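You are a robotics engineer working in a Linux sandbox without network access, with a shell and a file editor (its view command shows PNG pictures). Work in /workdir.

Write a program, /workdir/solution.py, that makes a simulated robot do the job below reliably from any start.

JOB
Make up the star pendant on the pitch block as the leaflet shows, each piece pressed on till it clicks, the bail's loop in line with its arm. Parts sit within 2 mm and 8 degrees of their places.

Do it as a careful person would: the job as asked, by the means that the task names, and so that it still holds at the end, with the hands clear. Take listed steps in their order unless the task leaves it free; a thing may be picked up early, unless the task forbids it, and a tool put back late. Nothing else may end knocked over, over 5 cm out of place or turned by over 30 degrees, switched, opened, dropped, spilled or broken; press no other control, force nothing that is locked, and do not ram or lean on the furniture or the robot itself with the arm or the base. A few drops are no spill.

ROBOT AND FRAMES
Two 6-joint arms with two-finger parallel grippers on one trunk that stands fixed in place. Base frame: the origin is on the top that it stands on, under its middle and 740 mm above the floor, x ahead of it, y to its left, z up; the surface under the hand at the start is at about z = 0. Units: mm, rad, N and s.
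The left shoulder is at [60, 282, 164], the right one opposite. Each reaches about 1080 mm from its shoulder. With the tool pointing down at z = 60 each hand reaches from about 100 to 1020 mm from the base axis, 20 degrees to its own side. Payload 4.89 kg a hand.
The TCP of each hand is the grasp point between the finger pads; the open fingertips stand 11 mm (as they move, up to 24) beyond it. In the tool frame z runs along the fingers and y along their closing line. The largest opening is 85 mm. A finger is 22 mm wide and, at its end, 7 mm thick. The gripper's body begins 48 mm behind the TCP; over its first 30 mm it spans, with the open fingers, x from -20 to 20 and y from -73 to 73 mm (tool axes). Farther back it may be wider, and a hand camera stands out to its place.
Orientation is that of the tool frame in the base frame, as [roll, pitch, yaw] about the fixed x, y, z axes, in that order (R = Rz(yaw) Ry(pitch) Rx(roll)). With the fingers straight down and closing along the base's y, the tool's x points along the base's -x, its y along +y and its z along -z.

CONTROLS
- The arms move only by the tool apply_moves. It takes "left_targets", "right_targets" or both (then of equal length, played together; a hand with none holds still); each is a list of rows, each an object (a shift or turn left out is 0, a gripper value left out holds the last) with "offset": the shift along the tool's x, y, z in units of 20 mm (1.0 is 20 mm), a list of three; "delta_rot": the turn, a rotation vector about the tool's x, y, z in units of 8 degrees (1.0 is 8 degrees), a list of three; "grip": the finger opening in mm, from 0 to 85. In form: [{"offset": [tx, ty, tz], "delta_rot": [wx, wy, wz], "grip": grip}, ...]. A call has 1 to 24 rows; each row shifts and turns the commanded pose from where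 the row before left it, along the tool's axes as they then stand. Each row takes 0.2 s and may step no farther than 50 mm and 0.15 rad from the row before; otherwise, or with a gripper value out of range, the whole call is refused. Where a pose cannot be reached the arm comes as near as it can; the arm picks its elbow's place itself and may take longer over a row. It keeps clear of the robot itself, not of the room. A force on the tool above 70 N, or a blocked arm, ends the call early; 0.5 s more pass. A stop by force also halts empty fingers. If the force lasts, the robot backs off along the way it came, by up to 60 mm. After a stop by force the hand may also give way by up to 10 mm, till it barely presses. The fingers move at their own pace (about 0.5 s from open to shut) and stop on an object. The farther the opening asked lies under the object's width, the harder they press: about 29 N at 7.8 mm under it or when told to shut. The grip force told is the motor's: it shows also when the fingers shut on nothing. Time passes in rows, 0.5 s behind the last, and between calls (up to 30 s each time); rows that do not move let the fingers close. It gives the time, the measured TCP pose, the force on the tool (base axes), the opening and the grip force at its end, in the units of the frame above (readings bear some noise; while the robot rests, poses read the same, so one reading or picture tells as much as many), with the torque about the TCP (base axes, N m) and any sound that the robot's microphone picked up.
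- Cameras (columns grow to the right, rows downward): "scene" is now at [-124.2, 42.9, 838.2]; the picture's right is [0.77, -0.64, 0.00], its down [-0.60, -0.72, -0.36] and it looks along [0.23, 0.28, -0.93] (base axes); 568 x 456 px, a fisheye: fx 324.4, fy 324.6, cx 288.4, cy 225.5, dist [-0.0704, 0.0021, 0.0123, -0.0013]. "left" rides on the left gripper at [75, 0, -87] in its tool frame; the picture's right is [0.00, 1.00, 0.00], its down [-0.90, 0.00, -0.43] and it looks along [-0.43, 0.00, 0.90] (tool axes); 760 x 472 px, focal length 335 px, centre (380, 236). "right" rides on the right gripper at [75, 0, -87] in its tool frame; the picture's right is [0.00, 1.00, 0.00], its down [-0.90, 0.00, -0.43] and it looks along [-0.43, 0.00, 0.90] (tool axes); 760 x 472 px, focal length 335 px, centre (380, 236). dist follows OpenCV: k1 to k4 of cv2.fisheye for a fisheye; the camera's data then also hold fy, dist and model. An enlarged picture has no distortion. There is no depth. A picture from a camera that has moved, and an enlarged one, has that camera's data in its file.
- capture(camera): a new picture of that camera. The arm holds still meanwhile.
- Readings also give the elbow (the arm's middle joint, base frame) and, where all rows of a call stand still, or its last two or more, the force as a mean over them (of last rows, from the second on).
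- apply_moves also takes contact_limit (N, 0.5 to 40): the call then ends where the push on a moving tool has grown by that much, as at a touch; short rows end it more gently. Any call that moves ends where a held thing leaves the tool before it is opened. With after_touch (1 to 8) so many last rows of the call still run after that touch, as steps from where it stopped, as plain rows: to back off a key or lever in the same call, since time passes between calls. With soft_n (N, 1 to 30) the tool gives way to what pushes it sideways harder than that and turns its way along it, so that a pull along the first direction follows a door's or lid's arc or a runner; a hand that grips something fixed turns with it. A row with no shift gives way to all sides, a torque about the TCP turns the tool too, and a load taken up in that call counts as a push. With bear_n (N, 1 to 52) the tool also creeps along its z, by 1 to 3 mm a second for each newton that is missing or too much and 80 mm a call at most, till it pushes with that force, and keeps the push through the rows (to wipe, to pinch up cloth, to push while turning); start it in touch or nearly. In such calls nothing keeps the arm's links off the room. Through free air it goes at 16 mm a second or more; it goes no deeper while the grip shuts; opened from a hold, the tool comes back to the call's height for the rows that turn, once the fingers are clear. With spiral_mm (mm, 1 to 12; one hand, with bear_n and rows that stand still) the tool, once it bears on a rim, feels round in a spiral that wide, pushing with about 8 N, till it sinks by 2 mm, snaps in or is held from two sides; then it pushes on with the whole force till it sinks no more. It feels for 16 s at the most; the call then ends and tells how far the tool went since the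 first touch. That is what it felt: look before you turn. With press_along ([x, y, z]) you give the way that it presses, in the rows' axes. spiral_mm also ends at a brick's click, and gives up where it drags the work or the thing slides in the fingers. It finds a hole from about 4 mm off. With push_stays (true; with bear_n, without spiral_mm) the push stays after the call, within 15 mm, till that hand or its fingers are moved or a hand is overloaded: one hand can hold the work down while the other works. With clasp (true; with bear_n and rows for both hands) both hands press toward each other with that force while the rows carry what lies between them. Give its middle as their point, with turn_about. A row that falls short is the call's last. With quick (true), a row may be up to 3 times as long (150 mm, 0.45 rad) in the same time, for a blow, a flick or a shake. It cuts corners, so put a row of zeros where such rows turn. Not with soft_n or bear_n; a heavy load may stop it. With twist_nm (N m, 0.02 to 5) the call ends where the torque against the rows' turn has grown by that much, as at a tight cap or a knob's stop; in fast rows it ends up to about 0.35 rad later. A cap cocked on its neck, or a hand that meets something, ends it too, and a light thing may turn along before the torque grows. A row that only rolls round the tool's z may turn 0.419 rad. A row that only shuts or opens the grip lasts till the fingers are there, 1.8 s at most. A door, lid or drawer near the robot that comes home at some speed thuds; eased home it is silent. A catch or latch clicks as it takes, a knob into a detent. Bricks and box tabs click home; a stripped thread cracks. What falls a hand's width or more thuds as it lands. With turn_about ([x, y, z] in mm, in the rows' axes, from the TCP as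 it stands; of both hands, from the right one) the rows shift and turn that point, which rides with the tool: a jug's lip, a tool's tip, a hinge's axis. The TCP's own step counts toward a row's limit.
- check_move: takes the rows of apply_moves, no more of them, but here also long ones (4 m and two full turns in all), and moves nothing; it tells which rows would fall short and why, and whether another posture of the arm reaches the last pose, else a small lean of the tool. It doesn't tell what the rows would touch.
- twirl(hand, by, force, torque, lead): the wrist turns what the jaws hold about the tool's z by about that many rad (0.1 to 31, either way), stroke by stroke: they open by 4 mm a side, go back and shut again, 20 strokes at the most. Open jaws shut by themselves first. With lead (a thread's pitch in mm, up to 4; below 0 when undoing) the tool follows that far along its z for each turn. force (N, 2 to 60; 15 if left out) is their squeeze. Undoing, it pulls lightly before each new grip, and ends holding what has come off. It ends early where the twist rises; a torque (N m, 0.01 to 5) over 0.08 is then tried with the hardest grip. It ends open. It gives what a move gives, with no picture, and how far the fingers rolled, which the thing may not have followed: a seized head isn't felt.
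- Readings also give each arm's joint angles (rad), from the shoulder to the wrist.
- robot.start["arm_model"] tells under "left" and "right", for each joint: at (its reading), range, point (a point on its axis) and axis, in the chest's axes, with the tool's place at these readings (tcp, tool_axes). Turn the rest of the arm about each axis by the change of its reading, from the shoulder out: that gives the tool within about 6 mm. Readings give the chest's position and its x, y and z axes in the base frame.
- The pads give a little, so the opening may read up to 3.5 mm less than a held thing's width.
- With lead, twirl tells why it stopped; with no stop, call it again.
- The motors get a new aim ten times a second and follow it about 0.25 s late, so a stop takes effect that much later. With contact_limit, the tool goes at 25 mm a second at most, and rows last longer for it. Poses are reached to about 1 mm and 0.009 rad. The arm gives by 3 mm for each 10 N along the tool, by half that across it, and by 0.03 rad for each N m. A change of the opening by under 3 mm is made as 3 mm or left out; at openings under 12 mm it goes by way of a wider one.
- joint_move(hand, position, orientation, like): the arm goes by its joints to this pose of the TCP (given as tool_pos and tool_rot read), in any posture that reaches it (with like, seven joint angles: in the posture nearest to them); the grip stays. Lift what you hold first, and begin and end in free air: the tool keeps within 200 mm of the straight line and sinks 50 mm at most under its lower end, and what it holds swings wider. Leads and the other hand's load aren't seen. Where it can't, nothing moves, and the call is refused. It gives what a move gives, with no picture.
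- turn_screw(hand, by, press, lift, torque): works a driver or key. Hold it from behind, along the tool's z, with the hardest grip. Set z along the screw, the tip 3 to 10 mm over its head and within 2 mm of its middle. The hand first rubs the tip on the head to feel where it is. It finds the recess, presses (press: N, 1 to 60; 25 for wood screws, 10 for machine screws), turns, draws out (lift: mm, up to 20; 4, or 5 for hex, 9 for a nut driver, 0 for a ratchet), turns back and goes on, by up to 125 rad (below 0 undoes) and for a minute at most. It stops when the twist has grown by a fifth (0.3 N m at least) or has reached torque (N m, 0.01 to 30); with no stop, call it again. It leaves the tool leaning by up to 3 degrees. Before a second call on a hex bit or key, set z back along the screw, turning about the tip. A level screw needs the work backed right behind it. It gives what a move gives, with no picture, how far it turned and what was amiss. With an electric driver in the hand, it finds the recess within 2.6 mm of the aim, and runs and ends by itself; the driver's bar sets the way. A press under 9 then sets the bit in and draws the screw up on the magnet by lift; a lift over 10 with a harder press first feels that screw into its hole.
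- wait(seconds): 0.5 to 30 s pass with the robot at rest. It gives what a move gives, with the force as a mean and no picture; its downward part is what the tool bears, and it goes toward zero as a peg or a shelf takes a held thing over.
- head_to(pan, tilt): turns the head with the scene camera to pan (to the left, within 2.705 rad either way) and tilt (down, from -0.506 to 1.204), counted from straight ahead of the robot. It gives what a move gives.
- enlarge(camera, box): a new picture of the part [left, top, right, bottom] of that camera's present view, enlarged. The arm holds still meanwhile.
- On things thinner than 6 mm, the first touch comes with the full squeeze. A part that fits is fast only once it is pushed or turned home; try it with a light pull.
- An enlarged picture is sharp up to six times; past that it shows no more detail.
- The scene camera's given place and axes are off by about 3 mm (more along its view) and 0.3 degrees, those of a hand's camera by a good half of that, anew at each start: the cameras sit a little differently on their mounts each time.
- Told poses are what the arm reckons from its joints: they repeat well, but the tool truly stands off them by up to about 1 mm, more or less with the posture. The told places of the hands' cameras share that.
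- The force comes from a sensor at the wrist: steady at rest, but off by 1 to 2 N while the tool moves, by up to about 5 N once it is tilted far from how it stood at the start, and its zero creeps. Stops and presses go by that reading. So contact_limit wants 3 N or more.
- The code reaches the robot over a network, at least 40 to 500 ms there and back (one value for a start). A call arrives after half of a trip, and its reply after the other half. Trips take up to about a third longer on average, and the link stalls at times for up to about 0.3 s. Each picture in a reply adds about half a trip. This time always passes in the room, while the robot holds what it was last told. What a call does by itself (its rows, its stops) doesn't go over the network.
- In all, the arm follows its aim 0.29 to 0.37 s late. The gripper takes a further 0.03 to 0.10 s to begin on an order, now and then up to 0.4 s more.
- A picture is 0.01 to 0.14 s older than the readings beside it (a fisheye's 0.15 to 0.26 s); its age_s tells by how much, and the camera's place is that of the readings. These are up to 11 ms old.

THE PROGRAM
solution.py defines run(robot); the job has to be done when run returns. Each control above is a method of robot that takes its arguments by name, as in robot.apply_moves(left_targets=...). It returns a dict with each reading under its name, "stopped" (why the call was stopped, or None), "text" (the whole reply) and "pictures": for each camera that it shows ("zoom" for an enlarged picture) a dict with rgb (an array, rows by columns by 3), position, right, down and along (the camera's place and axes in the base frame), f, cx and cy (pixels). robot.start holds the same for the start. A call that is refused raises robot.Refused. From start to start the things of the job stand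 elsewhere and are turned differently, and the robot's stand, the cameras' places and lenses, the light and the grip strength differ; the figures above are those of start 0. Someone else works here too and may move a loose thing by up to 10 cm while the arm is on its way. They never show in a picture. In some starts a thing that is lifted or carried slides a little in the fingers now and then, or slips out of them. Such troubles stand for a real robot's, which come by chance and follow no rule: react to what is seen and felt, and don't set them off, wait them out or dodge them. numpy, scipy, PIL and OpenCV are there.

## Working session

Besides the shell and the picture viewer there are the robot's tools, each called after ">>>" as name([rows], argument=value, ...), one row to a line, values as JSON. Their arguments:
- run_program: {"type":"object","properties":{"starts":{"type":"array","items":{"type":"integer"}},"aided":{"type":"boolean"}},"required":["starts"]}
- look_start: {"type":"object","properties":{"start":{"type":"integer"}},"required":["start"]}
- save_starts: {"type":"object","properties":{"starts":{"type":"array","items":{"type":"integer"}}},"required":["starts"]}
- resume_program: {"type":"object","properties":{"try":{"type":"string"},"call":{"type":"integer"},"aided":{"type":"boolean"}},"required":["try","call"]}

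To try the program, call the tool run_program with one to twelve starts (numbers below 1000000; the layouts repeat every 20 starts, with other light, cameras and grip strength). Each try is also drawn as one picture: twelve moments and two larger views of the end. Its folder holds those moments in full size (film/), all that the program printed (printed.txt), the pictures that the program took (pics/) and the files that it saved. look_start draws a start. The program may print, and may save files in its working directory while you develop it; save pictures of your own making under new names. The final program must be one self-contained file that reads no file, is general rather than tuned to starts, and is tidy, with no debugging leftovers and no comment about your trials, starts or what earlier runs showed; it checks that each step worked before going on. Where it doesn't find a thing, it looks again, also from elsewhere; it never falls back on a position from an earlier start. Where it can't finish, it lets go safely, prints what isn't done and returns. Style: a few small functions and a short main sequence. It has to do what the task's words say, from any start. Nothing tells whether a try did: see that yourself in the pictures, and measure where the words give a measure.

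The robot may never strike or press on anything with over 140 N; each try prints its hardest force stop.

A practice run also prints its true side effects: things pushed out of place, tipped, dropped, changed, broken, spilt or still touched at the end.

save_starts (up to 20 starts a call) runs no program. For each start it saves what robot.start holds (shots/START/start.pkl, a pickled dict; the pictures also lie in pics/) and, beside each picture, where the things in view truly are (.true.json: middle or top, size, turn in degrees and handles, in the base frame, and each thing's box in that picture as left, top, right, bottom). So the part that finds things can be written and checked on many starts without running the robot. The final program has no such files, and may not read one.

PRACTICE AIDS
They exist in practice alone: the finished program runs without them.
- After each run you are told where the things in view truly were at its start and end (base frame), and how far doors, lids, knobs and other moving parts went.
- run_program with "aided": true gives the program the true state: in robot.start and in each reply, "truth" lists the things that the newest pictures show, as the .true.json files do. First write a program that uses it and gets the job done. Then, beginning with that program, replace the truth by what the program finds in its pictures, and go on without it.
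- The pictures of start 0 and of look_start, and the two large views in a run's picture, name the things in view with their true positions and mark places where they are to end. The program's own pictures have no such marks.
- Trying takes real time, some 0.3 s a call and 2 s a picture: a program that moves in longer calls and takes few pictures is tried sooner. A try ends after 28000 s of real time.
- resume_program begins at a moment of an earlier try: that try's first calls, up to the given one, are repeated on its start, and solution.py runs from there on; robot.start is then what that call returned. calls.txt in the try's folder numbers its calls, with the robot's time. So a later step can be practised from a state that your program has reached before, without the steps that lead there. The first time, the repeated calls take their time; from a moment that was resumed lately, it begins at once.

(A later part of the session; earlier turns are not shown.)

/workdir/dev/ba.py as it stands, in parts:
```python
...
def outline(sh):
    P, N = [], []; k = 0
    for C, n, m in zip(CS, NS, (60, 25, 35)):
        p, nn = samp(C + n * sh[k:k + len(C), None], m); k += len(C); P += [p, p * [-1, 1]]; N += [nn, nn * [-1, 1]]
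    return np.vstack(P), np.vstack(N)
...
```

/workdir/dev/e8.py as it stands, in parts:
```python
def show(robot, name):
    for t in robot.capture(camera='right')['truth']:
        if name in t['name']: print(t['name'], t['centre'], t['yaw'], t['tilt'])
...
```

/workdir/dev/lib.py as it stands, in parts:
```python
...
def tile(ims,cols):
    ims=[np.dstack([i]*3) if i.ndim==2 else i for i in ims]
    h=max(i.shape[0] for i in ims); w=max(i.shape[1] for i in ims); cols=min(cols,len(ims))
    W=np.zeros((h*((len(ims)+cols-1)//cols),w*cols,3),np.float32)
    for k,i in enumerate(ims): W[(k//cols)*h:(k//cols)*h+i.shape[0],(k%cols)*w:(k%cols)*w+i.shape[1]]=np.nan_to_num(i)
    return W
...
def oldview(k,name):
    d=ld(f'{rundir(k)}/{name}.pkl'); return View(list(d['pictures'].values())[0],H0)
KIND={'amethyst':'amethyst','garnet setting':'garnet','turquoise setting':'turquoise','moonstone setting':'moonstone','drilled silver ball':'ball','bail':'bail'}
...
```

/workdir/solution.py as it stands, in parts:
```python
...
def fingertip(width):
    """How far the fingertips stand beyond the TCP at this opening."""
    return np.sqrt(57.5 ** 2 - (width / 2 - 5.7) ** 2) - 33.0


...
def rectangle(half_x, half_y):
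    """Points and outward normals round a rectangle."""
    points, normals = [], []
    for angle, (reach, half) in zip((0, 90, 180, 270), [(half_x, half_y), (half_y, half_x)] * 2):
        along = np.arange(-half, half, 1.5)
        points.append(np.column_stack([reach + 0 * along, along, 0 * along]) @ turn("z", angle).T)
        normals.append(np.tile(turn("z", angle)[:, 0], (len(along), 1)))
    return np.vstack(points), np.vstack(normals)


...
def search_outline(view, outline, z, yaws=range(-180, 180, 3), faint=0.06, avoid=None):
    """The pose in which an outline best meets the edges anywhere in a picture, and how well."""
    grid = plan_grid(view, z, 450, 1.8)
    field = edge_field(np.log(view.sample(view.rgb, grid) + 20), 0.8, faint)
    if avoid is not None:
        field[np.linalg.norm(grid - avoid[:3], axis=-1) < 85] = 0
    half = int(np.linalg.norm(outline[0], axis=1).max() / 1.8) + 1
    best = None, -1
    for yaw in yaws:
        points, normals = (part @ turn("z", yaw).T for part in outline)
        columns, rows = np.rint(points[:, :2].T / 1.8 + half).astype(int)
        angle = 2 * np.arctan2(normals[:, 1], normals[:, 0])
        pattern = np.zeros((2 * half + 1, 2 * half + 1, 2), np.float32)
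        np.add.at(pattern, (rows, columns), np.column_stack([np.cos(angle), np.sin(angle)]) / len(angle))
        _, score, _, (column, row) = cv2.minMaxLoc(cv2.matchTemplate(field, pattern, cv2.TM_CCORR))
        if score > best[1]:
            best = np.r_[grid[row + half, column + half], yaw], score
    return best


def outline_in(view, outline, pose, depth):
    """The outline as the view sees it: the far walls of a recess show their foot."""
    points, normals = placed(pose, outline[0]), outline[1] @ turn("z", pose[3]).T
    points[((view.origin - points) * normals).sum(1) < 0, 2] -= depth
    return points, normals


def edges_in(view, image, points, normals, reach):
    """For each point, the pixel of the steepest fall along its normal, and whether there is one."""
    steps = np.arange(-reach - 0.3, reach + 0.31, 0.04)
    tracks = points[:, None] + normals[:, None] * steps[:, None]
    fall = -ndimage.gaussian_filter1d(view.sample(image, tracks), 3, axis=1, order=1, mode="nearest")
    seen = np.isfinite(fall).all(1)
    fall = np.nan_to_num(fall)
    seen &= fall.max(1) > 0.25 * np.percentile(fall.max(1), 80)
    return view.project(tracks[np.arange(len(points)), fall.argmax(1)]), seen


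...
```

```bash
cd /workdir/dev; cp -r src src_old; rm src/*; 
cat > src/a_head.py <<'E'
"""Make up the star pendant on the pitch block.

Lengths are in mm and angles in degrees. A pose is (x, y, z, yaw) in the base frame. The star's own
frame has its origin in the bezel and its y toward the bail. A piece's origin is the middle of its base.
"""
import re
from collections import namedtuple

import cv2
import numpy as np
from scipy import ndimage, optimize
from scipy.spatial.transform import Rotation

LEAFLET_STEPS = [("amethyst", 0, 0), ("garnet", 0, 25), ("garnet", 0, -25), ("turquoise", 25, 0), ("turquoise", -25, 0),
                 ("moonstone", 0, -41), ("ball", 0, 41), ("ball", 41, 0), ("ball", -41, 0), ("ball", 0, -56),
                 ("bail", 0, 55.5)]
FELT_Z, STAR_ON_TRAY_Z, PITCH_Z, STAR_Z = 6.0, 14.3, 23.7, 24.2
UP = np.array([0.0, 0.0, 1.0])
CAMERA_AT = np.array([75.0, 0.0, -87.0])

Spot = namedtuple("Spot", "colour point strength")
Piece = namedtuple("Piece", "kind base heading tip")
Grasp = namedtuple("Grasp", "point yaw tilt at width")


class Setback(Exception):
    """A step went wrong; the message says how."""


def turn(axis, degrees):
    return Rotation.from_euler(axis, degrees, degrees=True).as_matrix()


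def unit(v):
    return v / np.linalg.norm(v, axis=-1, keepdims=True)


def wrap(angle):
    return (angle + 180) % 360 - 180


def apart(a, b):
    """The level distance between points."""
    return np.linalg.norm(np.asarray(a)[..., :2] - np.asarray(b)[..., :2], axis=-1)


def placed(pose, points):
    """Points of a thing with this pose, in the base frame."""
    return np.asarray(points, float) @ turn("z", pose[3]).T + pose[:3]


def lean(heading, tip):
    """Axes of a piece that is tipped by `tip` toward `heading`."""
    return turn("z", heading) @ turn("y", tip)


def attitude(yaw, tilt=0.0):
    """Tool axes: fingers down, then leant so that the camera rises, then turned about the vertical."""
    return lean(yaw, tilt) * [-1, 1, -1]


def pad_point(x, depth, width, y=0.0):
    """The tool point that lies `depth` behind the fingertips at this opening."""
    return np.array([x, y, np.sqrt(57.5 ** 2 - (width / 2 - 5.7) ** 2) - 33.0 - depth])


def sight_point(distance, aside):
    """The tool point at this distance from the camera, `aside` degrees from the tool's z toward the fingers."""
    return CAMERA_AT + turn("y", -aside) @ UP * distance


E
cat > src/b_hand.py <<'E'
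# Hands and their cameras

class View:
    """A picture of a hand camera, with the camera's corrected pose."""

    def __init__(self, picture, mount):
        self.rgb = picture["rgb"].astype(np.float32)
        self.f, self.centre = picture["f"], np.array([picture["cx"], picture["cy"]]) - 0.5
        axes = np.column_stack([picture["right"], picture["down"], picture["along"]])
        self.told_axes, self.told_origin = Rotation.from_matrix(axes).as_matrix(), np.array(picture["position"], float)
        self.correct(mount)

    def correct(self, mount):
        self.origin = self.told_origin + self.told_axes @ mount[:3]
        self.axes = self.told_axes @ Rotation.from_rotvec(mount[3:], degrees=True).as_matrix()

    def project(self, points):
        q = (points - self.origin) @ self.axes
        return self.centre + self.f * q[..., :2] / q[..., 2:]

    def lift(self, pixels, z):
        """The points at height z that these pixels show."""
        rays = (pixels - self.centre) / self.f @ self.axes[:, :2].T + self.axes[:, 2]
        return self.origin + rays * ((z - self.origin[2]) / rays[..., 2])[..., None]

    def sample(self, image, points):
        pixels = self.project(points).astype(np.float32)
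        return cv2.remap(image, pixels, None, cv2.INTER_LINEAR, borderValue=(np.nan,) * 3)

    def plan(self, z, reach, step):
        """A level grid round the picture's middle (x grows with the column, y with the row) and its colours."""
        steps = np.arange(-reach, reach, step)
        grid = self.lift(np.array([380, 236]), z) + np.dstack([*np.meshgrid(steps, steps), np.zeros((len(steps),) * 2)])
        return grid, self.sample(self.rgb, grid)


class Hand:
    """One arm. Moves name a point `at` of the tool and the place where it is to go."""

    def __init__(self, robot, side):
        self.robot, self.side = robot, side
        self.shoulder = np.array([60, 282 if side == "left" else -282])
        self.mount, self.clicked = np.zeros(6), False
        self.read(robot.start)
        self.yaw, self.tilt = np.degrees(np.arctan2(-self.rot[0, 1], self.rot[1, 1])), 0.0

    def read(self, reply):
        self.pos = np.array(reply[self.side + "_tool_pos"], float)
        self.rot = Rotation.from_euler("xyz", reply[self.side + "_tool_rot"]).as_matrix()
        self.width = reply[self.side + "_width"]
        self.clicked |= bool(re.search("heard:.*(snap|click)", reply["text"]))

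    def where(self, at):
        return self.pos + self.rot @ at

    def bearing(self, point):
        """The yaw that is the middle of the wrist's range at this point."""
        return np.degrees(np.arctan2(*(point[:2] - self.shoulder)[::-1]))

    def wound(self, yaw, point):
        """The same yaw, counted within the wrist's range."""
        return self.bearing(point) + wrap(yaw - self.bearing(point))

    def play(self, rows, **options):
        """Run rows; returns why they were stopped, if they were."""
        for first in range(0, len(rows), 24):
            reply = self.robot.apply_moves(**{self.side + "_targets": rows[first:first + 24]}, **options)
            self.read(reply)
            if reply["stopped"]:
                return reply["stopped"]

    def path(self, point, yaw, tilt, at, step=40.0):
        """Stations (point, yaw, tilt) on the straight way to a pose."""
        start, end = np.r_[self.where(at), self.yaw, self.tilt], np.r_[point, yaw, tilt]
        swing = np.linalg.norm(end[3:] - start[3:])
        count = int(max(np.linalg.norm(end[:3] - start[:3]) / step + swing * np.linalg.norm(at) / 2000, swing / 7.5)) + 1
        return [(station[:3], *station[3:]) for station in np.linspace(start, end, count + 1)[1:]]

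    def move(self, point, yaw=None, tilt=None, at=(0, 0, 0), step=40.0, **options):
        yaw, tilt = self.yaw if yaw is None else yaw, self.tilt if tilt is None else tilt
        rows, pos, rot = [], self.pos, self.rot
        for station, *angles in self.path(point, yaw, tilt, at, step):
            new_rot = attitude(*angles)
            new_pos = station - new_rot @ at
            spin = Rotation.from_matrix(rot.T @ new_rot).as_rotvec(degrees=True)
            rows.append({"offset": list(rot.T @ (new_pos - pos) / 20), "delta_rot": list(spin / 8)})
            pos, rot = new_pos, new_rot
        stopped = self.play(rows + [{}], **options)
        self.yaw = yaw + wrap(np.degrees(np.arctan2(-self.rot[0, 1], self.rot[1, 1])) - yaw)
        self.tilt = np.degrees(np.arctan2(self.rot[2, 0], -self.rot[2, 2]))
        if not stopped:
            self.yaw, self.tilt = yaw, tilt
        return stopped

    def lower(self, point, at, step=2.0, yaw=None):
        """Go down gently till something is touched; returns how far above the point that was."""
        self.move(point, yaw, at=at, step=step, contact_limit=3.5)
        return self.where(at)[2] - point[2]

    def rise(self, by):
        self.move(self.pos + UP * by, step=12)

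    def grip(self, width):
        self.play([{"grip": float(width)}, {}])

    def holds(self):
        return self.width > 1.5

    def look(self, point, zoom):
        """An enlarged picture centred on `point`, as far as the camera's field allows."""
        q = (turn("y", -25.5) @ turn("z", 90)).T @ (self.rot.T @ (point - self.pos) - CAMERA_AT)
        size = np.array([760, 472])
        half = size / 2 / zoom
        centre = np.clip(size / 2 + 335 * q[:2] / q[2], half, size - half)
        box = [int(round(v)) for v in (*(centre - half), *(centre + half))]
        return View(self.robot.enlarge(camera=self.side, box=box)["pictures"]["zoom"], self.mount)

    def look_down(self, zoom):
        return self.look(self.where(CAMERA_AT) - UP * 100, zoom)


E
cat > src/c_outline.py <<'E'
# Flat things: the recess, the star, the tray's felt and the leaflet's foot

def star_outline(inset, starts, ends):
    """Points and outward normals along the sides of the four arms."""
    points, normals = [], []
    for angle, waist, start, end in zip((0, 90, 180, 270), (46, 46, 61.5, 46), starts, ends):
        along = np.arange(start, end, 1.0)
        half = 4.65 + 11.8 * (np.maximum(waist - along, 0) / (waist - 16.45)) ** 2.2
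        for side in (1, -1):
            normal = unit(np.column_stack([side + 0 * half, -np.gradient(half), 0 * half]))
            point = np.column_stack([side * half, along, 0 * half]) - inset * normal
            points.append(point @ turn("z", angle).T)
            normals.append(normal @ turn("z", angle).T)
    return np.vstack(points), np.vstack(normals)


def rectangle(half_x, half_y):
    """Points and outward normals round a rectangle."""
    points, normals = [], []
    for angle, (reach, half) in zip((0, 90, 180, 270), [(half_x, half_y), (half_y, half_x)] * 2):
        along = np.arange(-half, half, 1.5)
        points.append(np.column_stack([reach + 0 * along, along, 0 * along]) @ turn("z", angle).T)
        normals.append(np.tile(turn("z", angle)[:, 0], (len(along), 1)))
    return np.vstack(points), np.vstack(normals)


RECESS = star_outline(0.0, [17.5] * 4, (70, 60, 72, 60))
RECESS_ENDS = star_outline(0.0, (66, 52, 67, 52), (73, 62, 74, 62))
STAR = star_outline(0.45, [17.5] * 4, (59, 45, 61, 45))
PITCH = tuple(map(np.vstack, zip(RECESS, rectangle(63, 74))))
FELT = rectangle(85.7, 65.7)
LEAFLET_FOOT = tuple(part[:280] for part in rectangle(0, 210))


def brightness(rgb):
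    return np.sqrt(rgb[..., 1] + rgb[..., 2])


def darkness(rgb):
    return -np.sqrt(rgb[..., 0])


def edge_field(image):
    """Each pixel's edge direction as a doubled angle, and its squared strength."""
    down, right = np.nan_to_num(np.gradient(image.reshape(*image.shape[:2], -1), axis=(0, 1)))
    return np.dstack([(right ** 2 - down ** 2).sum(-1), (2 * right * down).sum(-1)]), (right ** 2 + down ** 2).sum(-1)


def search_outline(view, outline, z, yaws, faint=0.06, avoid=None):
    """The pose in which an outline best meets the edges anywhere in a picture, and how well."""
    grid, rgb = view.plan(z, 450, 1.8)
    field, strength = edge_field(cv2.GaussianBlur(np.log(rgb + 20), (0, 0), 0.8))
    field = (field / (strength + faint ** 2)[..., None]).astype(np.float32)
    if avoid is not None:
        field[apart(grid, avoid) < 85] = 0
    half = int(np.linalg.norm(outline[0], axis=1).max() / 1.8) + 1
    best = None, -1
    for yaw in yaws:
        points, normals = (part @ turn("z", yaw).T for part in outline)
        columns, rows = np.rint(points[:, :2].T / 1.8 + half).astype(int)
        angle = 2 * np.arctan2(normals[:, 1], normals[:, 0])
        pattern = np.zeros((2 * half + 1, 2 * half + 1, 2), np.float32)
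        np.add.at(pattern, (rows, columns), np.column_stack([np.cos(angle), np.sin(angle)]) / len(angle))
        _, score, _, (column, row) = cv2.minMaxLoc(cv2.matchTemplate(field, pattern, cv2.TM_CCORR))
        if score > best[1]:
            best = np.r_[grid[row + half, column + half], yaw], score
    return best


def outline_in(view, outline, pose, depth):
    """The outline as the view sees it: the far walls of a recess show their foot."""
    points, normals = placed(pose, outline[0]), outline[1] @ turn("z", pose[3]).T
    points[((view.origin - points) * normals).sum(1) < 0, 2] -= depth
    return points, normals


def edges_in(view, image, points, normals, reach):
    """For each point, the pixel of the steepest fall along its normal, and whether there is one."""
    steps = np.arange(-reach - 0.3, reach + 0.31, 0.04)
    tracks = points[:, None] + normals[:, None] * steps[:, None]
    fall = -ndimage.gaussian_filter1d(view.sample(image, tracks), 3, axis=1, order=1, mode="nearest")
    seen = np.isfinite(fall).all(1)
    fall = np.nan_to_num(fall)
    seen &= fall.max(1) > 0.25 * np.percentile(fall.max(1), 80)
    return view.project(tracks[np.arange(len(points)), fall.argmax(1)]), seen


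def fit_outline(views, outline, pose, channel=brightness, depth=0.0, hand=None, reaches=(4.0, 1.5, 0.6)):
    """Fit an outline's pose at its known height and, if a hand is given, the mount of that hand's camera.

    Returns the pose and the share of the outline that was found in its place."""
    images = [channel(view.rgb) for view in views]
    guess = np.r_[pose, hand.mount] if hand else np.array(pose, float)
    prior = np.array([0.01, 0.01, 0.01, 0.01, 0.05, 0.05, 0.05, 0.5, 0.5, 0.5])[:len(guess)]

    def pose_of(x):
        return np.r_[x[:2], pose[2], x[3]]

    def misses(x):
        found = []
        for view, (pixels, seen) in zip(views, edges):
            if hand:
                view.correct(x[4:])
            points, normals = outline_in(view, outline, pose_of(x), depth)
            found.append(((view.lift(pixels, points[:, 2]) - points) * normals).sum(1)[seen])
        return np.concatenate(found)

    x = guess
    for reach in reaches:
        edges = [edges_in(view, image, *outline_in(view, outline, pose_of(x), depth), reach) for view, image in zip(views, images)]
        x = optimize.least_squares(lambda x: np.r_[misses(x), prior * (x - guess)], x, loss="cauchy", f_scale=reach / 4).x
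    share = (abs(misses(x)) < 0.35).sum() / len(views) / len(outline[0])
    if hand:
        hand.mount = x[4:]
    return pose_of(x), share


def fit_either_way(views, outline, pose, depth=0.0):
    """Fit an outline that looks much the same when turned half round."""
    return max((fit_outline(views, outline, pose + [0, 0, 0, flip], depth=depth) for flip in (0, 180)), key=lambda fit: fit[1])


E
cat > src/d_shapes.py <<'E'
# The small pieces

def lathe(profile, metal):
    """Surface points of a turned part: rows of place, normal and whether it is polished metal."""
    rows = []
    for a, b in zip(np.array(profile, float)[:-1], np.array(profile, float)[1:]):
        outward, upward = unit(b - a)[::-1] * [1, -1]
        for r, z in np.linspace(a, b, int(np.linalg.norm(b - a) / 0.12) + 1, endpoint=False):
            angles = np.linspace(0, 2 * np.pi, int(r * 50) + 1, endpoint=False)
            x, y = np.cos(angles), np.sin(angles)
            rows.append(np.column_stack([r * x, r * y, z + 0 * x, outward * x, outward * y, upward + 0 * x, metal + 0 * x]))
    return np.vstack(rows).astype(np.float32)


def arc(radius, height, z, start=0, end=90, middle=0):
    angles = np.radians(np.linspace(start, end, 25))
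    return list(zip(middle + radius * np.cos(angles), z + height * np.sin(angles)))


def cup(radius, height, top=0):
    return lathe(BORE + [(radius - 0.5, 0), (radius, 0.5), (radius, height - 0.4), (radius - 0.4, height), (top, height)], 1)


BORE = [(0, 4), (1.15, 4), (1.15, 1), (2.15, 0)]
LOOP = lathe(arc(1.35, 1.35, 0, -180, 180, 4.7), 1)[:, [2, 1, 0, 5, 4, 3, 6]] + np.float32([0, 0, 12.6, 0, 0, 0, 0])
SETTING = np.vstack([cup(6, 7.5, 5.2), lathe(arc(5.2, 4.7, 7.5), 0)])
SHAPES = {
    "amethyst": lathe([(0, 0), (9.5, 0), (10.3, 0.8)] + arc(10.3, 6.15, 10.2), 0),
    "garnet": SETTING,
    "turquoise": SETTING,
    "moonstone": np.vstack([cup(4.92, 7.85, 4.3), lathe(arc(4.3, 4.25, 7.85), 0)]),
    "ball": lathe(BORE + arc(4.92, 4.92, 4, -54.4), 1),
    "bail": np.vstack([cup(4.12, 7.7), LOOP]),
}
RESTS = {"amethyst": (0, 90, 180), "ball": (0,), "bail": (0, 101)}
SILVER = ("moonstone", "ball", "bail")


def cloud(piece):
    """A thinned set of the piece's surface points."""
    return SHAPES[piece.kind][::61, :3] @ lean(piece.heading, piece.tip).T + piece.base


def spots_in(view):
    """Places that may be pieces: patches of a stone's colour, and small bright ones."""
    grid, rgb = view.plan(9.0, 240, 0.5)
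    inside = ndimage.minimum_filter(np.isfinite(rgb[..., 0]), 9)
    rgb = np.nan_to_num(rgb) / np.median(rgb[inside], 0).mean()
    red, green, blue = cv2.GaussianBlur(rgb, (0, 0), 1.0).transpose(2, 0, 1)
    excess = {"garnet": red - 2.2 * np.maximum(green, blue), "turquoise": np.minimum(green, blue) - 1.5 * red,
              "amethyst": np.minimum(red, blue) - 1.4 * green}
    maps = {colour: np.clip(20 * more / (red + green + blue + 0.3), 0, 1) for colour, more in excess.items()}
    white, lines = (rgb * np.float32([1, 1, 1.1])).min(-1), 0
    for angle in range(0, 180, 15):
        end = np.rint(25 * turn("z", angle)[:2, 0]).astype(int)
        line = cv2.line(np.zeros((51, 51), np.uint8), tuple(25 - end), tuple(25 + end), 1)
        lines = np.maximum(lines, cv2.morphologyEx(white, cv2.MORPH_OPEN, line))
    maps["silver"] = np.clip(white - lines - 0.1, 0, 0.6)
    spots = []
    for colour, image in maps.items():
        image = cv2.GaussianBlur(image * inside, (0, 0), 10 if colour == "amethyst" else 6)
        peaks = (image == ndimage.maximum_filter(image, 17)) & (image > (0.03 if colour == "silver" else 0.1))
        spots += [Spot(colour, point, strength) for point, strength in zip(grid[peaks], image[peaks])]
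    return spots


def sharp_edges(image, blur, faint):
    """Directions of the sharp edges, as doubled angles; faint ones count nearly as much as strong ones."""
    field, strength = edge_field(cv2.GaussianBlur(image, (0, 0), blur) - cv2.GaussianBlur(image, (0, 0), 2.5 * blur))
    return field / (ndimage.maximum_filter(strength, 7) + faint ** 2)[..., None]


def sketch(view, piece):
    """The edges that a piece would show in the halved picture, and the corner of that patch."""
    shape, axes, eye = SHAPES[piece.kind], lean(piece.heading, piece.tip), unit(view.origin - piece.base)
    facing = shape[:, 3:6] @ (axes.T @ eye)
    front = facing > -0.1
    points, shade = shape[front, :3] @ axes.T + piece.base, 2 - shape[front, 6] + 0.7 * facing[front]
    pixels = np.rint((view.project(points) - 0.5) / 2).astype(int)
    corner = pixels.min(0) - 4
    image = np.zeros(pixels.max(0)[::-1] - corner[::-1] + 5, np.float32)
    order = np.argsort(points @ eye)
    image[tuple((pixels[order] - corner).T[::-1])] = shade[order]
    return sharp_edges(image, 0.7, 0.06), corner


def match(views, guesses, side, up, step):
    """The guess that best meets the pictures' edges when shifted within `side` and `up`: its score and the piece."""
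    across, upward = np.arange(-side, side + 1e-6, step), np.arange(-up, up + 1e-6, step)
    shifts = np.stack(np.meshgrid(across, across, upward), -1).reshape(len(across), -1, 3)
    fields = [cv2.resize(sharp_edges(np.log(view.rgb + 15), 1.1, 0.008), (380, 236), interpolation=cv2.INTER_AREA) for view in views]
    moves = [(view.project(guesses[0].base + shifts) - view.project(guesses[0].base)) / 2 for view in views]
    best = -np.inf, None
    for guess in guesses:
        total = 0
        for view, field, move in zip(views, fields, moves):
            pattern, corner = sketch(view, guess)
            scores = cv2.matchTemplate(field, pattern, cv2.TM_CCORR) - 0.12 * np.linalg.norm(pattern, axis=-1).sum()
            total += cv2.remap(scores, (move + corner).astype(np.float32), None, cv2.INTER_CUBIC, borderValue=-999) / len(views)
        if total.max() > best[0]:
            best = total.max(), guess._replace(base=guess.base + shifts.reshape(-1, 3)[total.argmax()])
    return best


def resting(kind, heading, tip, point):
    """A piece that lies on the floor at this point."""
    points = SHAPES[kind][:, :3] @ lean(heading, tip).T
    return Piece(kind, point - [*(points.min(0) + points.max(0))[:2] / 2, points[:, 2].min()], heading, tip)


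def fit_piece(views, kind, point):
    """How a piece of this kind would lie near this point of the floor: its score and the piece."""
    guesses = [resting(kind, heading, tip, point) for tip in RESTS.get(kind, (0, 90))
               for heading in (range(0, 360, 15) if 0 < tip < 180 else range(0, 180, 15) if kind == "bail" else [0])]
    _, rough = match(views, guesses, 7, 1.25, 0.25)
    point = point + rough.base - resting(kind, rough.heading, rough.tip, point).base
    swings = np.arange(-9, 10, 1.5) if 0 < rough.tip < 180 or kind == "bail" else [0]
    return match(views, [resting(kind, rough.heading + swing, rough.tip, point) for swing in swings], 0.8, 0.6, 0.05)


def ball_attitude(views, ball):
    return ball


def identify(views, colour, point):
    """The piece that the close-ups show at this point of the floor, if any."""
    score, piece = max((fit_piece(views, kind, point) for kind in (SILVER if colour == "silver" else [colour])), key=lambda fit: fit[0])
    if score > 3:
        return ball_attitude(views, piece) if piece.kind == "ball" else piece


E
cat > src/e_bench.py <<'E'
# The bench: what stands where, and how the hands get about on it

def gripper_gap(obstacles, point, yaw, tilt, at, width, opening=None):
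    """How far the hand stays from the obstacles when its point `at` is at `point` (below 0: it hits)."""
    opening = width + 4 if opening is None else opening
    tip, half = pad_point(0, 0, opening)[2], opening / 2
    boxes = np.array([[-11, 11, width / 2, half + 7.5, tip - 19, tip], [-12, 12, -99, half + 13, -27, tip - 19],
                      [-20, 20, -99, max(62, half + 35), -80, -20], [-50, 50, -99, 50, -300, -80],
                      [40, 100, -99, 45, -115, -70]])
    inside = (obstacles - point) @ attitude(yaw, tilt) + at
    inside[:, 1] = abs(inside[:, 1])
    return np.maximum(boxes[:, ::2] - inside[:, None], inside[:, None] - boxes[:, 1::2]).max(-1).min()


def rim(pose, half_x, half_y, z):
    return placed([*pose[:2], z, pose[3]], rectangle(half_x, half_y)[0])


def ring(centre, radius, height):
    return centre + UP * height + radius * turn("z", np.arange(0, 360, 10))[:, :, 0]


class Bench:
    """Where things stand, as last seen."""

    def __init__(self, robot):
        self.left, self.right = Hand(robot, "left"), Hand(robot, "right")
        self.block = self.star = self.tray = self.leaflet = None
        self.spots, self.examined, self.fitted = [], [], []

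    def floor(self, point):
        """The point of the block, the tray's felt or the table below this one."""
        for pose, half in ((self.block, (67, 78)), (self.tray, (89, 69))):
            if (abs((point - pose[:3]) @ turn("z", pose[3]))[:2] < half).all():
                return np.r_[point[:2], pose[2]]
        return np.r_[point[:2], 0.0]

    def seat(self, x, y):
        """Where the base of a piece comes to sit at this place of the star."""
        return placed(self.star, [x, y, 0])

    def leaflet_faces(self):
        along, up = (part.ravel() for part in np.meshgrid(np.arange(-216, 217, 12), np.arange(0, 266, 12)))
        return placed(self.leaflet, np.vstack([np.column_stack([96 + side * 96 * (1 - up / 265), along, up]) for side in (-1, 1)]))

    def known(self, point):
        """What close-ups have shown near this point: a list of pieces, with None for nothing."""
        return [piece for there, piece in self.examined
                if (apart(cloud(piece), point).min() < 2.5 if piece else apart(there, point) < 4)]

    def obstacles(self, own):
        """Points of all that stands round the points `own`, without the piece that is there."""
        pins = [(x, y, 4) for x in (-63, -21, 21, 63) for y in (-42, 0, 42)]
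        parts = [self.leaflet_faces(), placed(self.tray, pins), rim(self.block, 67, 78, 24), ring(self.seat(0, 0), 12.5, 6)]
        parts += [rim(self.tray, 89 + more, 69 + more, 13) for more in (0, 3, 6)]
        parts += [ring(self.seat(x, y), 1, 4) for _, x, y in LEAFLET_STEPS[1:]]
        parts += [cloud(Piece(kind, self.seat(x, y), self.star[3], 0)) for kind, x, y in self.fitted]
        for spot in self.spots:
            if apart(own, spot.point).min() > 2.5:
                known = self.known(spot.point)
                if known and known[-1]:
                    parts.append(cloud(known[-1]))
                elif not known and spot.strength > 0.06:
                    size = (11, 17) if spot.colour == "amethyst" else (6.5, 12)
                    parts += [ring(self.floor(spot.point), size[0] * share, size[1]) for share in (0.5, 1)]
        points = np.vstack(parts)
        return points[apart(points, own[0]) < 330]

    def travel(self, hand, point, yaw, tilt=0.0, at=(0, 0, 0)):
        """Move through the air; where the hand would sweep the leaflet, it turns nearer to the robot."""
        faces, at = self.leaflet_faces(), np.asarray(at, float)
        if min(gripper_gap(faces, *station, at, 0, hand.width) for station in hand.path(point, yaw, tilt, at)) < 4:
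            back = turn("z", self.leaflet[3]) @ [-100, 0, 20]
            hand.move(hand.pos + back)
            hand.move(point + back, yaw, tilt, at)
        if hand.move(point, yaw, tilt, at) or np.linalg.norm(hand.where(at) - point) > 5:
            raise Setback(f"the {hand.side} hand did not get where it was sent")

    def view(self, hand, point, distance, aside, zoom, yaw=0.0, tilt=0.0):
        self.travel(hand, point, yaw, tilt, sight_point(distance, aside))
        return hand.look(point, zoom)

    def park(self, hand):
        if hand.pos[2] < 120:
            hand.rise(120 - hand.pos[2])
        self.travel(hand, np.array([330.0, 330, 420] if hand is self.left else [330.0, -300, 300]), 0)


E
cat > src/f_looking.py <<'E'
# Looking for things

def survey(bench):
    """Find the block, the star, the tray and the leaflet from high above."""
    hand = bench.right
    for each in (bench.left, hand):
        each.move([*each.pos[:2], 390])
    bench.left.move([400, 330, 420], 0)
    for stand in ([275, 100, 360], [300, 0, 420], [300, 180, 420]):
        hand.move(stand, 0)
        view = hand.look_down(1)
        bench.block, block = search_outline(view, PITCH, PITCH_Z, range(-180, 180, 3))
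        bench.star, star = search_outline(view, STAR, STAR_ON_TRAY_Z, range(-180, 180, 3), avoid=bench.block)
        bench.tray, tray = search_outline(view, FELT, FELT_Z, range(-180, 0, 2))
        bench.leaflet, leaflet = search_outline(view, LEAFLET_FOOT, 0, range(-40, 41), 0.2)
        if min(block, star, tray) > 0.55 and leaflet > 0.3:
            return
    raise Setback("the block, the star, the tray and the leaflet were not all found")


def search_block(bench, hand):
    """Look from high above for the block, which is no longer where it was."""
    for shift in (0, 60):
        view = bench.view(hand, bench.block[:3] + [shift, 0, 0], 360, 3, 1, 0, 3)
        pose, score = search_outline(view, PITCH, PITCH_Z, bench.block[3] + np.arange(-60, 61, 2))
        if score > 0.45:
            bench.block = pose
            return
    raise Setback("the block was not found again")


def calibrate(bench, hand):
    """Measure how the camera sits on the hand from views of the empty recess all round."""
    for _ in range(4):
        point = bench.block[:3]
        block, share = fit_either_way([bench.view(hand, point, 230, 15, 1.8, 0, 15)], RECESS, bench.block, 1.5)
        if share > 0.5:
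            stands = [(175, 22, -150), (170, 5, -75), (175, 22, 0), (230, 10, 0), (175, 22, 75), (170, 5, 150)]
            views = [bench.view(hand, point, distance, aside, distance / 130, hand.bearing(point) + swing)
                     for distance, aside, swing in stands]
            hand.mount = np.zeros(6)
            bench.block, share = fit_outline(views, RECESS, block, depth=1.5, hand=hand)
            if min(fit_outline([view], RECESS, bench.block, depth=1.5, reaches=[0.6])[1] for view in views) > 0.3:
                return
        search_block(bench, hand)
    raise Setback("the recess could not be measured")


def scan(bench, shift):
    """Note the spots in a view from above the tray, or from beside it."""
    view = bench.view(bench.right, bench.tray[:3] + [*shift, 0], 400, 14, 2.15, 0, 14)
    if not any(shift):
        tray, share = fit_outline([view], FELT, bench.tray, darkness)
        if share < 0.4:
            rough, _ = search_outline(bench.right.look_down(1), FELT, FELT_Z, bench.tray[3] + np.arange(-60, 61, 2))
            tray, share = fit_outline([view], FELT, rough, darkness)
        bench.tray = tray if share > 0.25 else bench.tray
    spots = [spot._replace(point=view.lift(view.project(spot.point), bench.floor(spot.point)[2] + 6)) for spot in spots_in(view)]
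    taken = [bench.seat(x, y) for _, x, y in bench.fitted]
    taken += [spot.point for spot in spots if spot.colour != "silver" and spot.strength > 0.3]
    bench.spots = []
    for spot in spots:
        behind, along, _ = (spot.point - bench.leaflet[:3]) @ turn("z", bench.leaflet[3])
        near = taken if spot.colour == "silver" else taken[:len(bench.fitted)]
        if (behind < -1 or abs(along) > 225) and all(apart(spot.point, other) > 9 for other in near):
            bench.spots.append(spot)


def viewpoints(bench, point, at, count):
    """Yaws, well apart, from which the camera can come close and see the point unhidden."""
    obstacles, middle = bench.obstacles(point[None]), bench.right.bearing(point)
    worth = {}
    for yaw in middle + np.arange(-165, 166, 15):
        ray = attitude(yaw) @ unit(CAMERA_AT - at)
        along = (obstacles - point) @ ray
        hidden = np.linalg.norm(obstacles - point - along[:, None] * ray, axis=1)[along > 0].min(initial=8)
        if gripper_gap(obstacles, point, yaw, 0, at, 0, 30) > 6:
            worth[yaw] = hidden - abs(yaw - bench.right.yaw) / 200
    chosen = []
    for yaw in sorted(worth, key=worth.get, reverse=True):
        if all(abs(wrap(yaw - other)) >= 100 for other in chosen):
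            chosen.append(yaw)
    return chosen[:count]


def examine(bench, spot):
    """Take close-ups of a spot, one from straight above, and tell what lies there."""
    floor = bench.floor(spot.point)
    point = floor + UP * 6
    views = [bench.view(bench.right, point, distance, aside, 6, yaw) for distance, aside, count in ((160, 0, 1), (180, 27, 2))
             for yaw in viewpoints(bench, point, sight_point(distance, aside), count)]
    piece = identify(views, spot.colour, floor) if views else None
    bench.examined.append((point, piece))
    return piece


def find(bench, kind):
    """A loose piece of this kind, measured just now."""
    colour = "silver" if kind in SILVER else kind
    bench.right.grip(30)
    for _ in range(2):
        for shift in ((0, 0), (0, -220), (0, 220), (-130, -60), (100, -120)):
            scan(bench, shift)
            spots = [spot for spot in bench.spots if spot.colour == colour]
            for spot in sorted(spots, key=lambda spot: -spot.strength / (4 if bench.floor(spot.point)[2] > FELT_Z else 1))[:10]:
                known = bench.known(spot.point)
                if not known or known[-1] and known[-1].kind == kind:
                    piece = examine(bench, spot)
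                    if piece and piece.kind == kind:
                        return piece
        bench.examined = []
    raise Setback(f"no loose {kind} was found")


E
cat > src/g_grasps.py <<'E'
# Choosing a grasp

WIDTHS = {"amethyst": 20.6, "garnet": 12.0, "turquoise": 12.0, "moonstone": 9.85, "ball": 9.85, "bail": 8.2}
TIP_HEIGHTS = {"amethyst": [7.7], "ball": [1.6], "bail": [9.7]}
LOOP_THICKNESS, STEEPEST_TILT = 4.0, 68.0


def all_round(bench):
    """Yaws in small steps, among them those along the tray's walls."""
    return bench.tray[3] + np.arange(0, 360, 7.5)


def setting_grasps(bench, piece):
    """Grasps, with their costs, in which a standing piece can go on the star; `at` is the piece's base."""
    bail = piece.kind == "bail"
    width = LOOP_THICKNESS if bail else WIDTHS[piece.kind]
    return [(Grasp(piece.base, yaw, 0, pad_point(x, -height, width), width), abs(x - 2) / 10 + height / 5)
            for yaw in ((piece.heading + 90, piece.heading - 90) if bail else all_round(bench))
            for x in (0, 2, 4, 6, 7, 8) for height in TIP_HEIGHTS.get(piece.kind, (2, 4.8))]


def righting_grasps(bench, piece):
    """Grasps in which tilting the hand turns a fallen piece toward upright."""
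    width, yaws = WIDTHS[piece.kind], all_round(bench) if piece.tip == 180 else [piece.heading + 180]
    if piece.kind == "bail":
        level, x, depth, tilt = 3.5, 8.5, 3.0, -11
    elif piece.kind == "ball":
        level, x, depth, tilt = 4.0, -8.8, 3.0, 0
    elif piece.tip == 180:
        level, x, depth, tilt = 6.3, -3.3, 3.0, -22
    else:
        level, x, depth, tilt = 4.0, -9.7, min(width / 2 - 1.6, 5), 0
    point = piece.base + level * lean(piece.heading, piece.tip)[:, 2]
    return [(Grasp(point, yaw, tilt, pad_point(x, depth, width), width), 0) for yaw in yaws]


def carrying_grasps(bench, piece):
    """Any grasps that are good enough to carry a piece to a roomier place."""
    points, options = cloud(piece), []
    body = piece.base + 4 * lean(piece.heading, piece.tip)[:, 2]
    floor, top = points[:, 2].min(), points[:, 2].max()
    for yaw in all_round(bench):
        seen = (points - body) @ attitude(yaw)
        for x in (-8, -6, -3, 0, 3, 6, 8):
            across = seen[abs(seen[:, 0] + x) < 11, 1]
            point, width = body + attitude(yaw)[:, 1] * (across.max() + across.min()) / 2, np.ptp(across)
            for height in (1.0, 4.8, 7.6)[:1 + 2 * (top - floor > 11.5 and piece.kind != "bail")]:
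                at = pad_point(x, point[2] - floor - height, width)
                options.append((Grasp(point, yaw, 0, at, width), width / 5 + abs(x) / 20 + height / 5))
    return options


def choose(bench, piece, options, daring):
    """The best of these grasps that the wrist can reach and that has room, if any."""
    hand, obstacles = bench.right, bench.obstacles(cloud(piece))
    obstacles = obstacles[apart(obstacles, piece.base) < np.where(obstacles[:, 2] < 45, 40, 130)]
    obstacles = np.vstack([obstacles, piece.base + [0, 0, -999]])
    best = None, -np.inf
    for grasp, cost in options:
        grasp = grasp._replace(yaw=hand.wound(grasp.yaw, grasp.point))
        swing, gap = abs(grasp.yaw - hand.bearing(grasp.point)), gripper_gap(obstacles, *grasp)
        worth = min(gap, 3) - cost - swing / 500 + daring * np.random.rand()
        if swing < 168 and gap > 0.8 and worth > best[1]:
            best = grasp, worth
    return best[0]


def free_place(bench, hand, tilt):
    """A point of the bare table with room round it for the hand and for later grasps."""
    home = np.array([290, -310, 0] if hand is bench.right else [180, 0, 0])
    points = [home + [x, y, 0.0] for x in range(-60, 61, 20) for y in range(-80, 81, 20)]
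    obstacles = bench.obstacles(home[None] + [0, 0, 999])

    def worth(point):
        room = min(apart(obstacles, point).min(), gripper_gap(obstacles, point, -25, tilt, pad_point(-11, 0, 20), 0, 35) + 30)
        return min(room, 50) - apart(point, home) / 10 - 99 * bench.floor(point)[2]

    return max(points, key=worth)


E
cat > src/h_steps.py <<'E'
# Handling the pieces

def pick(bench, piece, grasp):
    hand = bench.right
    hand.grip(grasp.width + 4 if grasp.width > 8 else 12)
    bench.travel(hand, grasp.point + UP * 45, grasp.yaw, grasp.tilt, grasp.at)
    hand.move(grasp.point + UP * 22, at=grasp.at)
    if hand.lower(grasp.point, grasp.at) > 1.3:
        hand.rise(45)
        raise Setback(f"the fingers met something above the {piece.kind}")
    hand.grip(0)
    hand.rise(45)
    bench.examined = [(point, other) for point, other in bench.examined if other is not piece]
    if not hand.holds():
        raise Setback(f"the fingers did not get the {piece.kind}")


def set_down(bench, hand, at, height, yaw=-25.0, tilt=0.0):
    """Put what the hand holds on a free place; `at` will be about `height` above the table."""
    point = free_place(bench, hand, tilt) + UP * height
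    bench.travel(hand, point + UP * 50, yaw, hand.tilt, at)
    hand.move(point + UP * 25, tilt=tilt, at=at)
    hand.move(point + UP * 6, at=at, step=10)
    hand.lower(point - UP * 3, at, 0.6)
    hand.grip(hand.width + 12)
    hand.rise(40)
    hand.move(point + UP * 70, tilt=0, at=at)


def height_of(piece, grasp, tilt):
    """How high the grasp's point is when the piece touches the table with the hand at this tilt."""
    return -((cloud(piece) - grasp.point) @ attitude(grasp.yaw, grasp.tilt) @ attitude(0, tilt).T)[:, 2].min()


def stand_up(bench, piece, grasp):
    """Tilt the held piece toward upright and let it tip onto its base."""
    tilt = min(STEEPEST_TILT, grasp.tilt + piece.tip)
    set_down(bench, bench.right, grasp.at, height_of(piece, grasp, tilt), tilt=tilt)


def carry_aside(bench, piece, grasp):
    """Lay the held piece on a free place, pointing the way that suits its next grasp."""
    yaw = wrap(grasp.yaw + 155 - piece.heading) if 0 < piece.tip < 180 else -25
    set_down(bench, bench.right, grasp.at, height_of(piece, grasp, 0), np.clip(yaw, -150, 130))


def nudge(bench, piece):
    """Draw a piece that no grasp reaches toward more room, with the shut fingertips on its top."""
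    hand, points = bench.right, cloud(piece)
    obstacles, top = bench.obstacles(points), points[points[:, 2].argmax()]
    low = obstacles[(obstacles[:, 2] > points[:, 2].min() + 5) & (obstacles[:, 2] < 45)]
    way = max(turn("z", all_round(bench))[:, :, 0], key=lambda way: min(apart(low, top + way * far).min() - far / 4 for far in (4, 12, 20)))
    yaw, at = max(((yaw, pad_point(x, 0, 0)) for yaw in hand.bearing(top) + np.arange(-150, 151, 15) for x in (-6, 0, 6)),
                  key=lambda pose: min(gripper_gap(obstacles, top, pose[0], 0, pose[1], 0, 0), 2) + (attitude(pose[0]) @ pose[1]) @ way / 6)
    hand.grip(0)
    bench.travel(hand, top + UP * 40, yaw, 0, at)
    hand.move(top + UP * 6, at=at, step=12, contact_limit=4)
    hand.lower(top - UP * 2, at, 0.4)
    hand.move(hand.pos + way * 22, step=2, contact_limit=10)
    hand.rise(45)


def hand_over(bench, grasp):
    """Turn the bail upright in the air and take its loop in the left hand; returns where its base is in that hand."""
    left, right = bench.left, bench.right
    base, at = np.array([250.0, -170, 140]), pad_point(2, -10.5, LOOP_THICKNESS)
    socket = grasp.at - [3.5, 0, 0]
    bench.travel(right, base, -60, right.tilt, socket)
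    bench.travel(right, base, -60, 90, socket)
    left.grip(16)
    bench.travel(left, right.where(socket) + UP * 120, 30, 0, at)
    left.move(right.where(socket) + UP * 20, at=at, step=20)
    if left.lower(right.where(socket), at) < 2 and right.holds():
        left.grip(0)
    if left.width < 7 and left.holds():
        right.grip(20)
        left.rise(40)
        right.move(right.pos - 70 * right.rot[:, 2])
        bench.park(right)
        return at
    left.grip(16)
    left.rise(60)
    bench.park(left)
    right.move(base, tilt=grasp.tilt, at=socket)
    set_down(bench, right, grasp.at, 5, tilt=grasp.tilt)
    raise Setback("the left hand did not get the bail's loop")


def hover(bench, hand, place, at):
    """Come to stand above a place of the star and measure the star from there; returns the place and the yaw for it."""
    for _ in range(5):
        outward = np.degrees(np.arctan2(place[1], place[0])) + bench.star[3] if any(place) else 0
        point = bench.seat(*place)
        bench.travel(hand, point + UP * 26, hand.wound(outward, point), 0, at)
        star, share = fit_outline([hand.look_down(1.6)], STAR, bench.star)
        if share < 0.25:
            search_block(bench, hand)
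            bench.star = np.r_[bench.block[:2], STAR_Z, bench.block[3]]
            continue
        swing = star[3] - bench.star[3]
        bench.star, bench.block = star, np.r_[star[:2], PITCH_Z, star[3]]
        if apart(bench.seat(*place), point) < 3:
            return bench.seat(*place), hand.yaw + swing
    raise Setback("the star could not be measured")


def press_top(bench, hand, kind, place):
    """Press on a piece that stands in its place with a shut fingertip."""
    at = pad_point(0 if kind == "amethyst" else 6, -SHAPES[kind][:, 2].max(), 0, 3.5)
    hand.grip(0)
    point, yaw = hover(bench, hand, place, at)
    hand.move(point + UP * 10, yaw, at=at, step=8)
    if hand.lower(point - UP, at, 1) < 5:
        hand.play([{}] * 12, bear_n=36)
    hand.rise(30)


def press_on(bench, hand, kind, place, at):
    """Put the held piece in its place and press till it clicks; `at` is its base."""
    point, yaw = hover(bench, hand, place, at)
    hand.clicked = False
    hand.lower(point + UP * 9, at, 4, yaw)
    if hand.holds() and hand.lower(point, at, 0.7) < 10:
        hand.play([{}] * 4, bear_n=22, spiral_mm=4)
    sunk = hand.where(at)[2] - point[2] < 2.5
    if hand.holds() and not (hand.clicked or sunk):
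        hand.rise(30)
        set_down(bench, hand, at, 0)
        raise Setback(f"the {kind} did not go into its place")
    hand.grip(max(hand.width + 6, 12))
    hand.rise(30)
    if sunk and not hand.clicked:
        press_top(bench, hand, kind, place)
    if not hand.clicked:
        raise Setback(f"the {kind} did not click")


def advance(bench, kind, place, daring):
    """Do the next thing that a piece of this kind needs; returns whether it now sits in its place."""
    piece = find(bench, kind)
    grasp = choose(bench, piece, (righting_grasps if piece.tip else setting_grasps)(bench, piece), daring)
    if grasp is None:
        grasp = choose(bench, piece, carrying_grasps(bench, piece), daring)
        if grasp is None:
            nudge(bench, piece)
        else:
            pick(bench, piece, grasp)
            carry_aside(bench, piece, grasp)
        return False
    pick(bench, piece, grasp)
    if not piece.tip:
        press_on(bench, bench.right, kind, place, grasp.at)
    elif kind == "bail":
        try:
            press_on(bench, bench.left, kind, place, hand_over(bench, grasp))
        finally:
            bench.park(bench.left)
    else:
        stand_up(bench, piece, grasp)
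        return False
    return True


def fit_in(bench, kind, *place):
    setbacks = 0
    for _ in range(10):
        try:
            if advance(bench, kind, place, min(setbacks, 2)):
                return bench.fitted.append((kind, *place))
        except Setback as setback:
            print("Trying again:", setback)
            setbacks += 1
    raise Setback(f"the {kind} could not be fitted")


E
cat > src/i_star.py <<'E'
# The star

def measure_star(bench):
    """Measure the star, on its tray or on the block, with the left hand."""
    hand = bench.left
    for _ in range(3):
        views = [bench.view(hand, bench.star[:3], 200, 10, 1.7, 0, 10), bench.view(hand, bench.star[:3], 180, 20, 1.5, -45)]
        star, share = fit_either_way(views, STAR, bench.star)
        if share > 0.4:
            bench.star = star
            return views
        view = bench.view(hand, bench.star[:3], 400, 10, 1, 0, 10)
        bench.star, _ = search_outline(view, STAR, STAR_ON_TRAY_Z, range(-180, 180, 3), avoid=bench.block)
    raise Setback("the star was not found")


def lift_star(bench):
    """Take the star by its bezel; returns where its origin is in the hand and its yaw from the hand's."""
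    hand, point, at = bench.left, bench.star[:3], pad_point(0, -1, 25)
    yaw = (bench.star[3] + 135) % 90 - 90
    hand.grip(34)
    bench.travel(hand, point + UP * 20, yaw, 0, at)
    if hand.lower(point, at) > 2.5:
        hand.rise(40)
        raise Setback("the fingers met something above the star")
    hand.grip(15)
    star, share = fit_outline([hand.look(point, 1.5)], STAR, bench.star, reaches=(2.5, 1.2, 0.6))
    if abs(hand.width - 24) > 3.5 or share < 0.25:
        hand.grip(36)
        hand.rise(40)
        raise Setback("the fingers did not get the bezel")
    at = hand.rot.T @ (star[:3] - hand.pos)
    hand.rise(40)
    return at, star[3] - yaw


def lay_star(bench, at, twist):
    hand = bench.left
    for _ in range(4):
        point = np.r_[bench.block[:2], STAR_Z]
        bench.travel(hand, point + UP * 35, hand.wound(bench.block[3] - twist, point), 0, at)
        block, share = fit_outline([hand.look_down(1.5)], RECESS, bench.block, depth=1.5)
        if share < 0.15:
            search_block(bench, hand)
        else:
            bench.block = block
            if apart(block, point) < 3:
                break
    bench.star = np.r_[bench.block[:2], STAR_Z, bench.block[3]]
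    hand.lower(bench.star[:3] + UP * 6, at, 5, hand.wound(bench.block[3] - twist, point))
    hand.lower(bench.star[:3] - UP * 2, at, 0.7)
    hand.play([{}] * 4, bear_n=15, spiral_mm=2)
    hand.grip(33)
    hand.rise(40)


def seat_star(bench):
    """Lay the star in the recess, and see that it lies between the recess's walls."""
    for _ in range(5):
        views = measure_star(bench)
        if bench.star[2] == STAR_Z:
            bench.block, share = fit_outline(views, RECESS_ENDS, bench.block, depth=1.5, reaches=(2.5, 1.2, 0.6))
            if apart(bench.star, bench.block) < 1.2 and abs(wrap(bench.star[3] - bench.block[3])) < 1.5:
                return bench.park(bench.left)
        try:
            lay_star(bench, *lift_star(bench))
        except Setback as setback:
            print("Trying again:", setback)
    raise Setback("the star could not be seated in the recess")


E
cat > src/j_main.py <<'E'
def run(robot):
    bench = Bench(robot)
    try:
        survey(bench)
        for hand in (bench.right, bench.left):
            calibrate(bench, hand)
            if hand is bench.right:
                bench.park(hand)
        seat_star(bench)
        for step in LEAFLET_STEPS:
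            fit_in(bench, *step)
        bench.park(bench.right)
        print("The pendant is made up.")
    except (Setback, robot.Refused) as trouble:
        print("Stopped:", trouble)
        print("Not fitted:", ", ".join(kind for kind, *_ in LEAFLET_STEPS[len(bench.fitted):]))
E
cat > src/zdev.py <<'E'


import pickle, time, functools, traceback
np.set_printoptions(precision=2, suppress=True, linewidth=200)
G = dict(n=0, truth=[], t=0, bench=None, k=0)
LOG = open('log.txt', 'a')
def log(*a): print(*a, file=LOG, flush=True)
_print = print
def print(*a, **k):
    if 'file' not in k: _print(*a, file=LOG, flush=True)
    _print(*a, **k)
def save(name, obj): pickle.dump(obj, open(name + '.pk', 'wb'))
def dump(name, view): save(name, dict(view.__dict__, rgb=view.rgb.astype(np.uint8)))
def plain(o):
    if isinstance(o, tuple): return tuple(plain(x) for x in o)
    if isinstance(o, list): return [plain(x) for x in o]
    return o
def snap(name):
    b = G['bench']
    save(name, dict(block=b.block, star=b.star, tray=b.tray, leaflet=b.leaflet, fitted=b.fitted, spots=plain(b.spots), examined=plain(b.examined), mL=b.left.mount, mR=b.right.mount, yL=b.left.yaw, yR=b.right.yaw))
class Spy:
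    def __init__(self, robot): self.r = robot; self.start = robot.start; self.Refused = robot.Refused
    def __getattr__(self, name):
        def call(**k):
            r = getattr(self.r, name)(**k); G['n'] += 1; G['t'] = r.get('time_s', G['t'])
            if r.get('truth'): G['truth'] = r['truth']
            if name == 'apply_moves':
                side = 'left' if 'left_targets' in k else 'right'
                more = r['text'].split('head pan, tilt')[1].split('\n', 1)[1:]
                more = ' | '.join(l for l in ''.join(more).split('\n') if l.strip() and not l.startswith('truth'))
                opts = {a: b for a, b in k.items() if 'targets' not in a}
                g = k[side + '_targets'][0].get('grip')
                if opts or r['stopped'] or more or g is not None:
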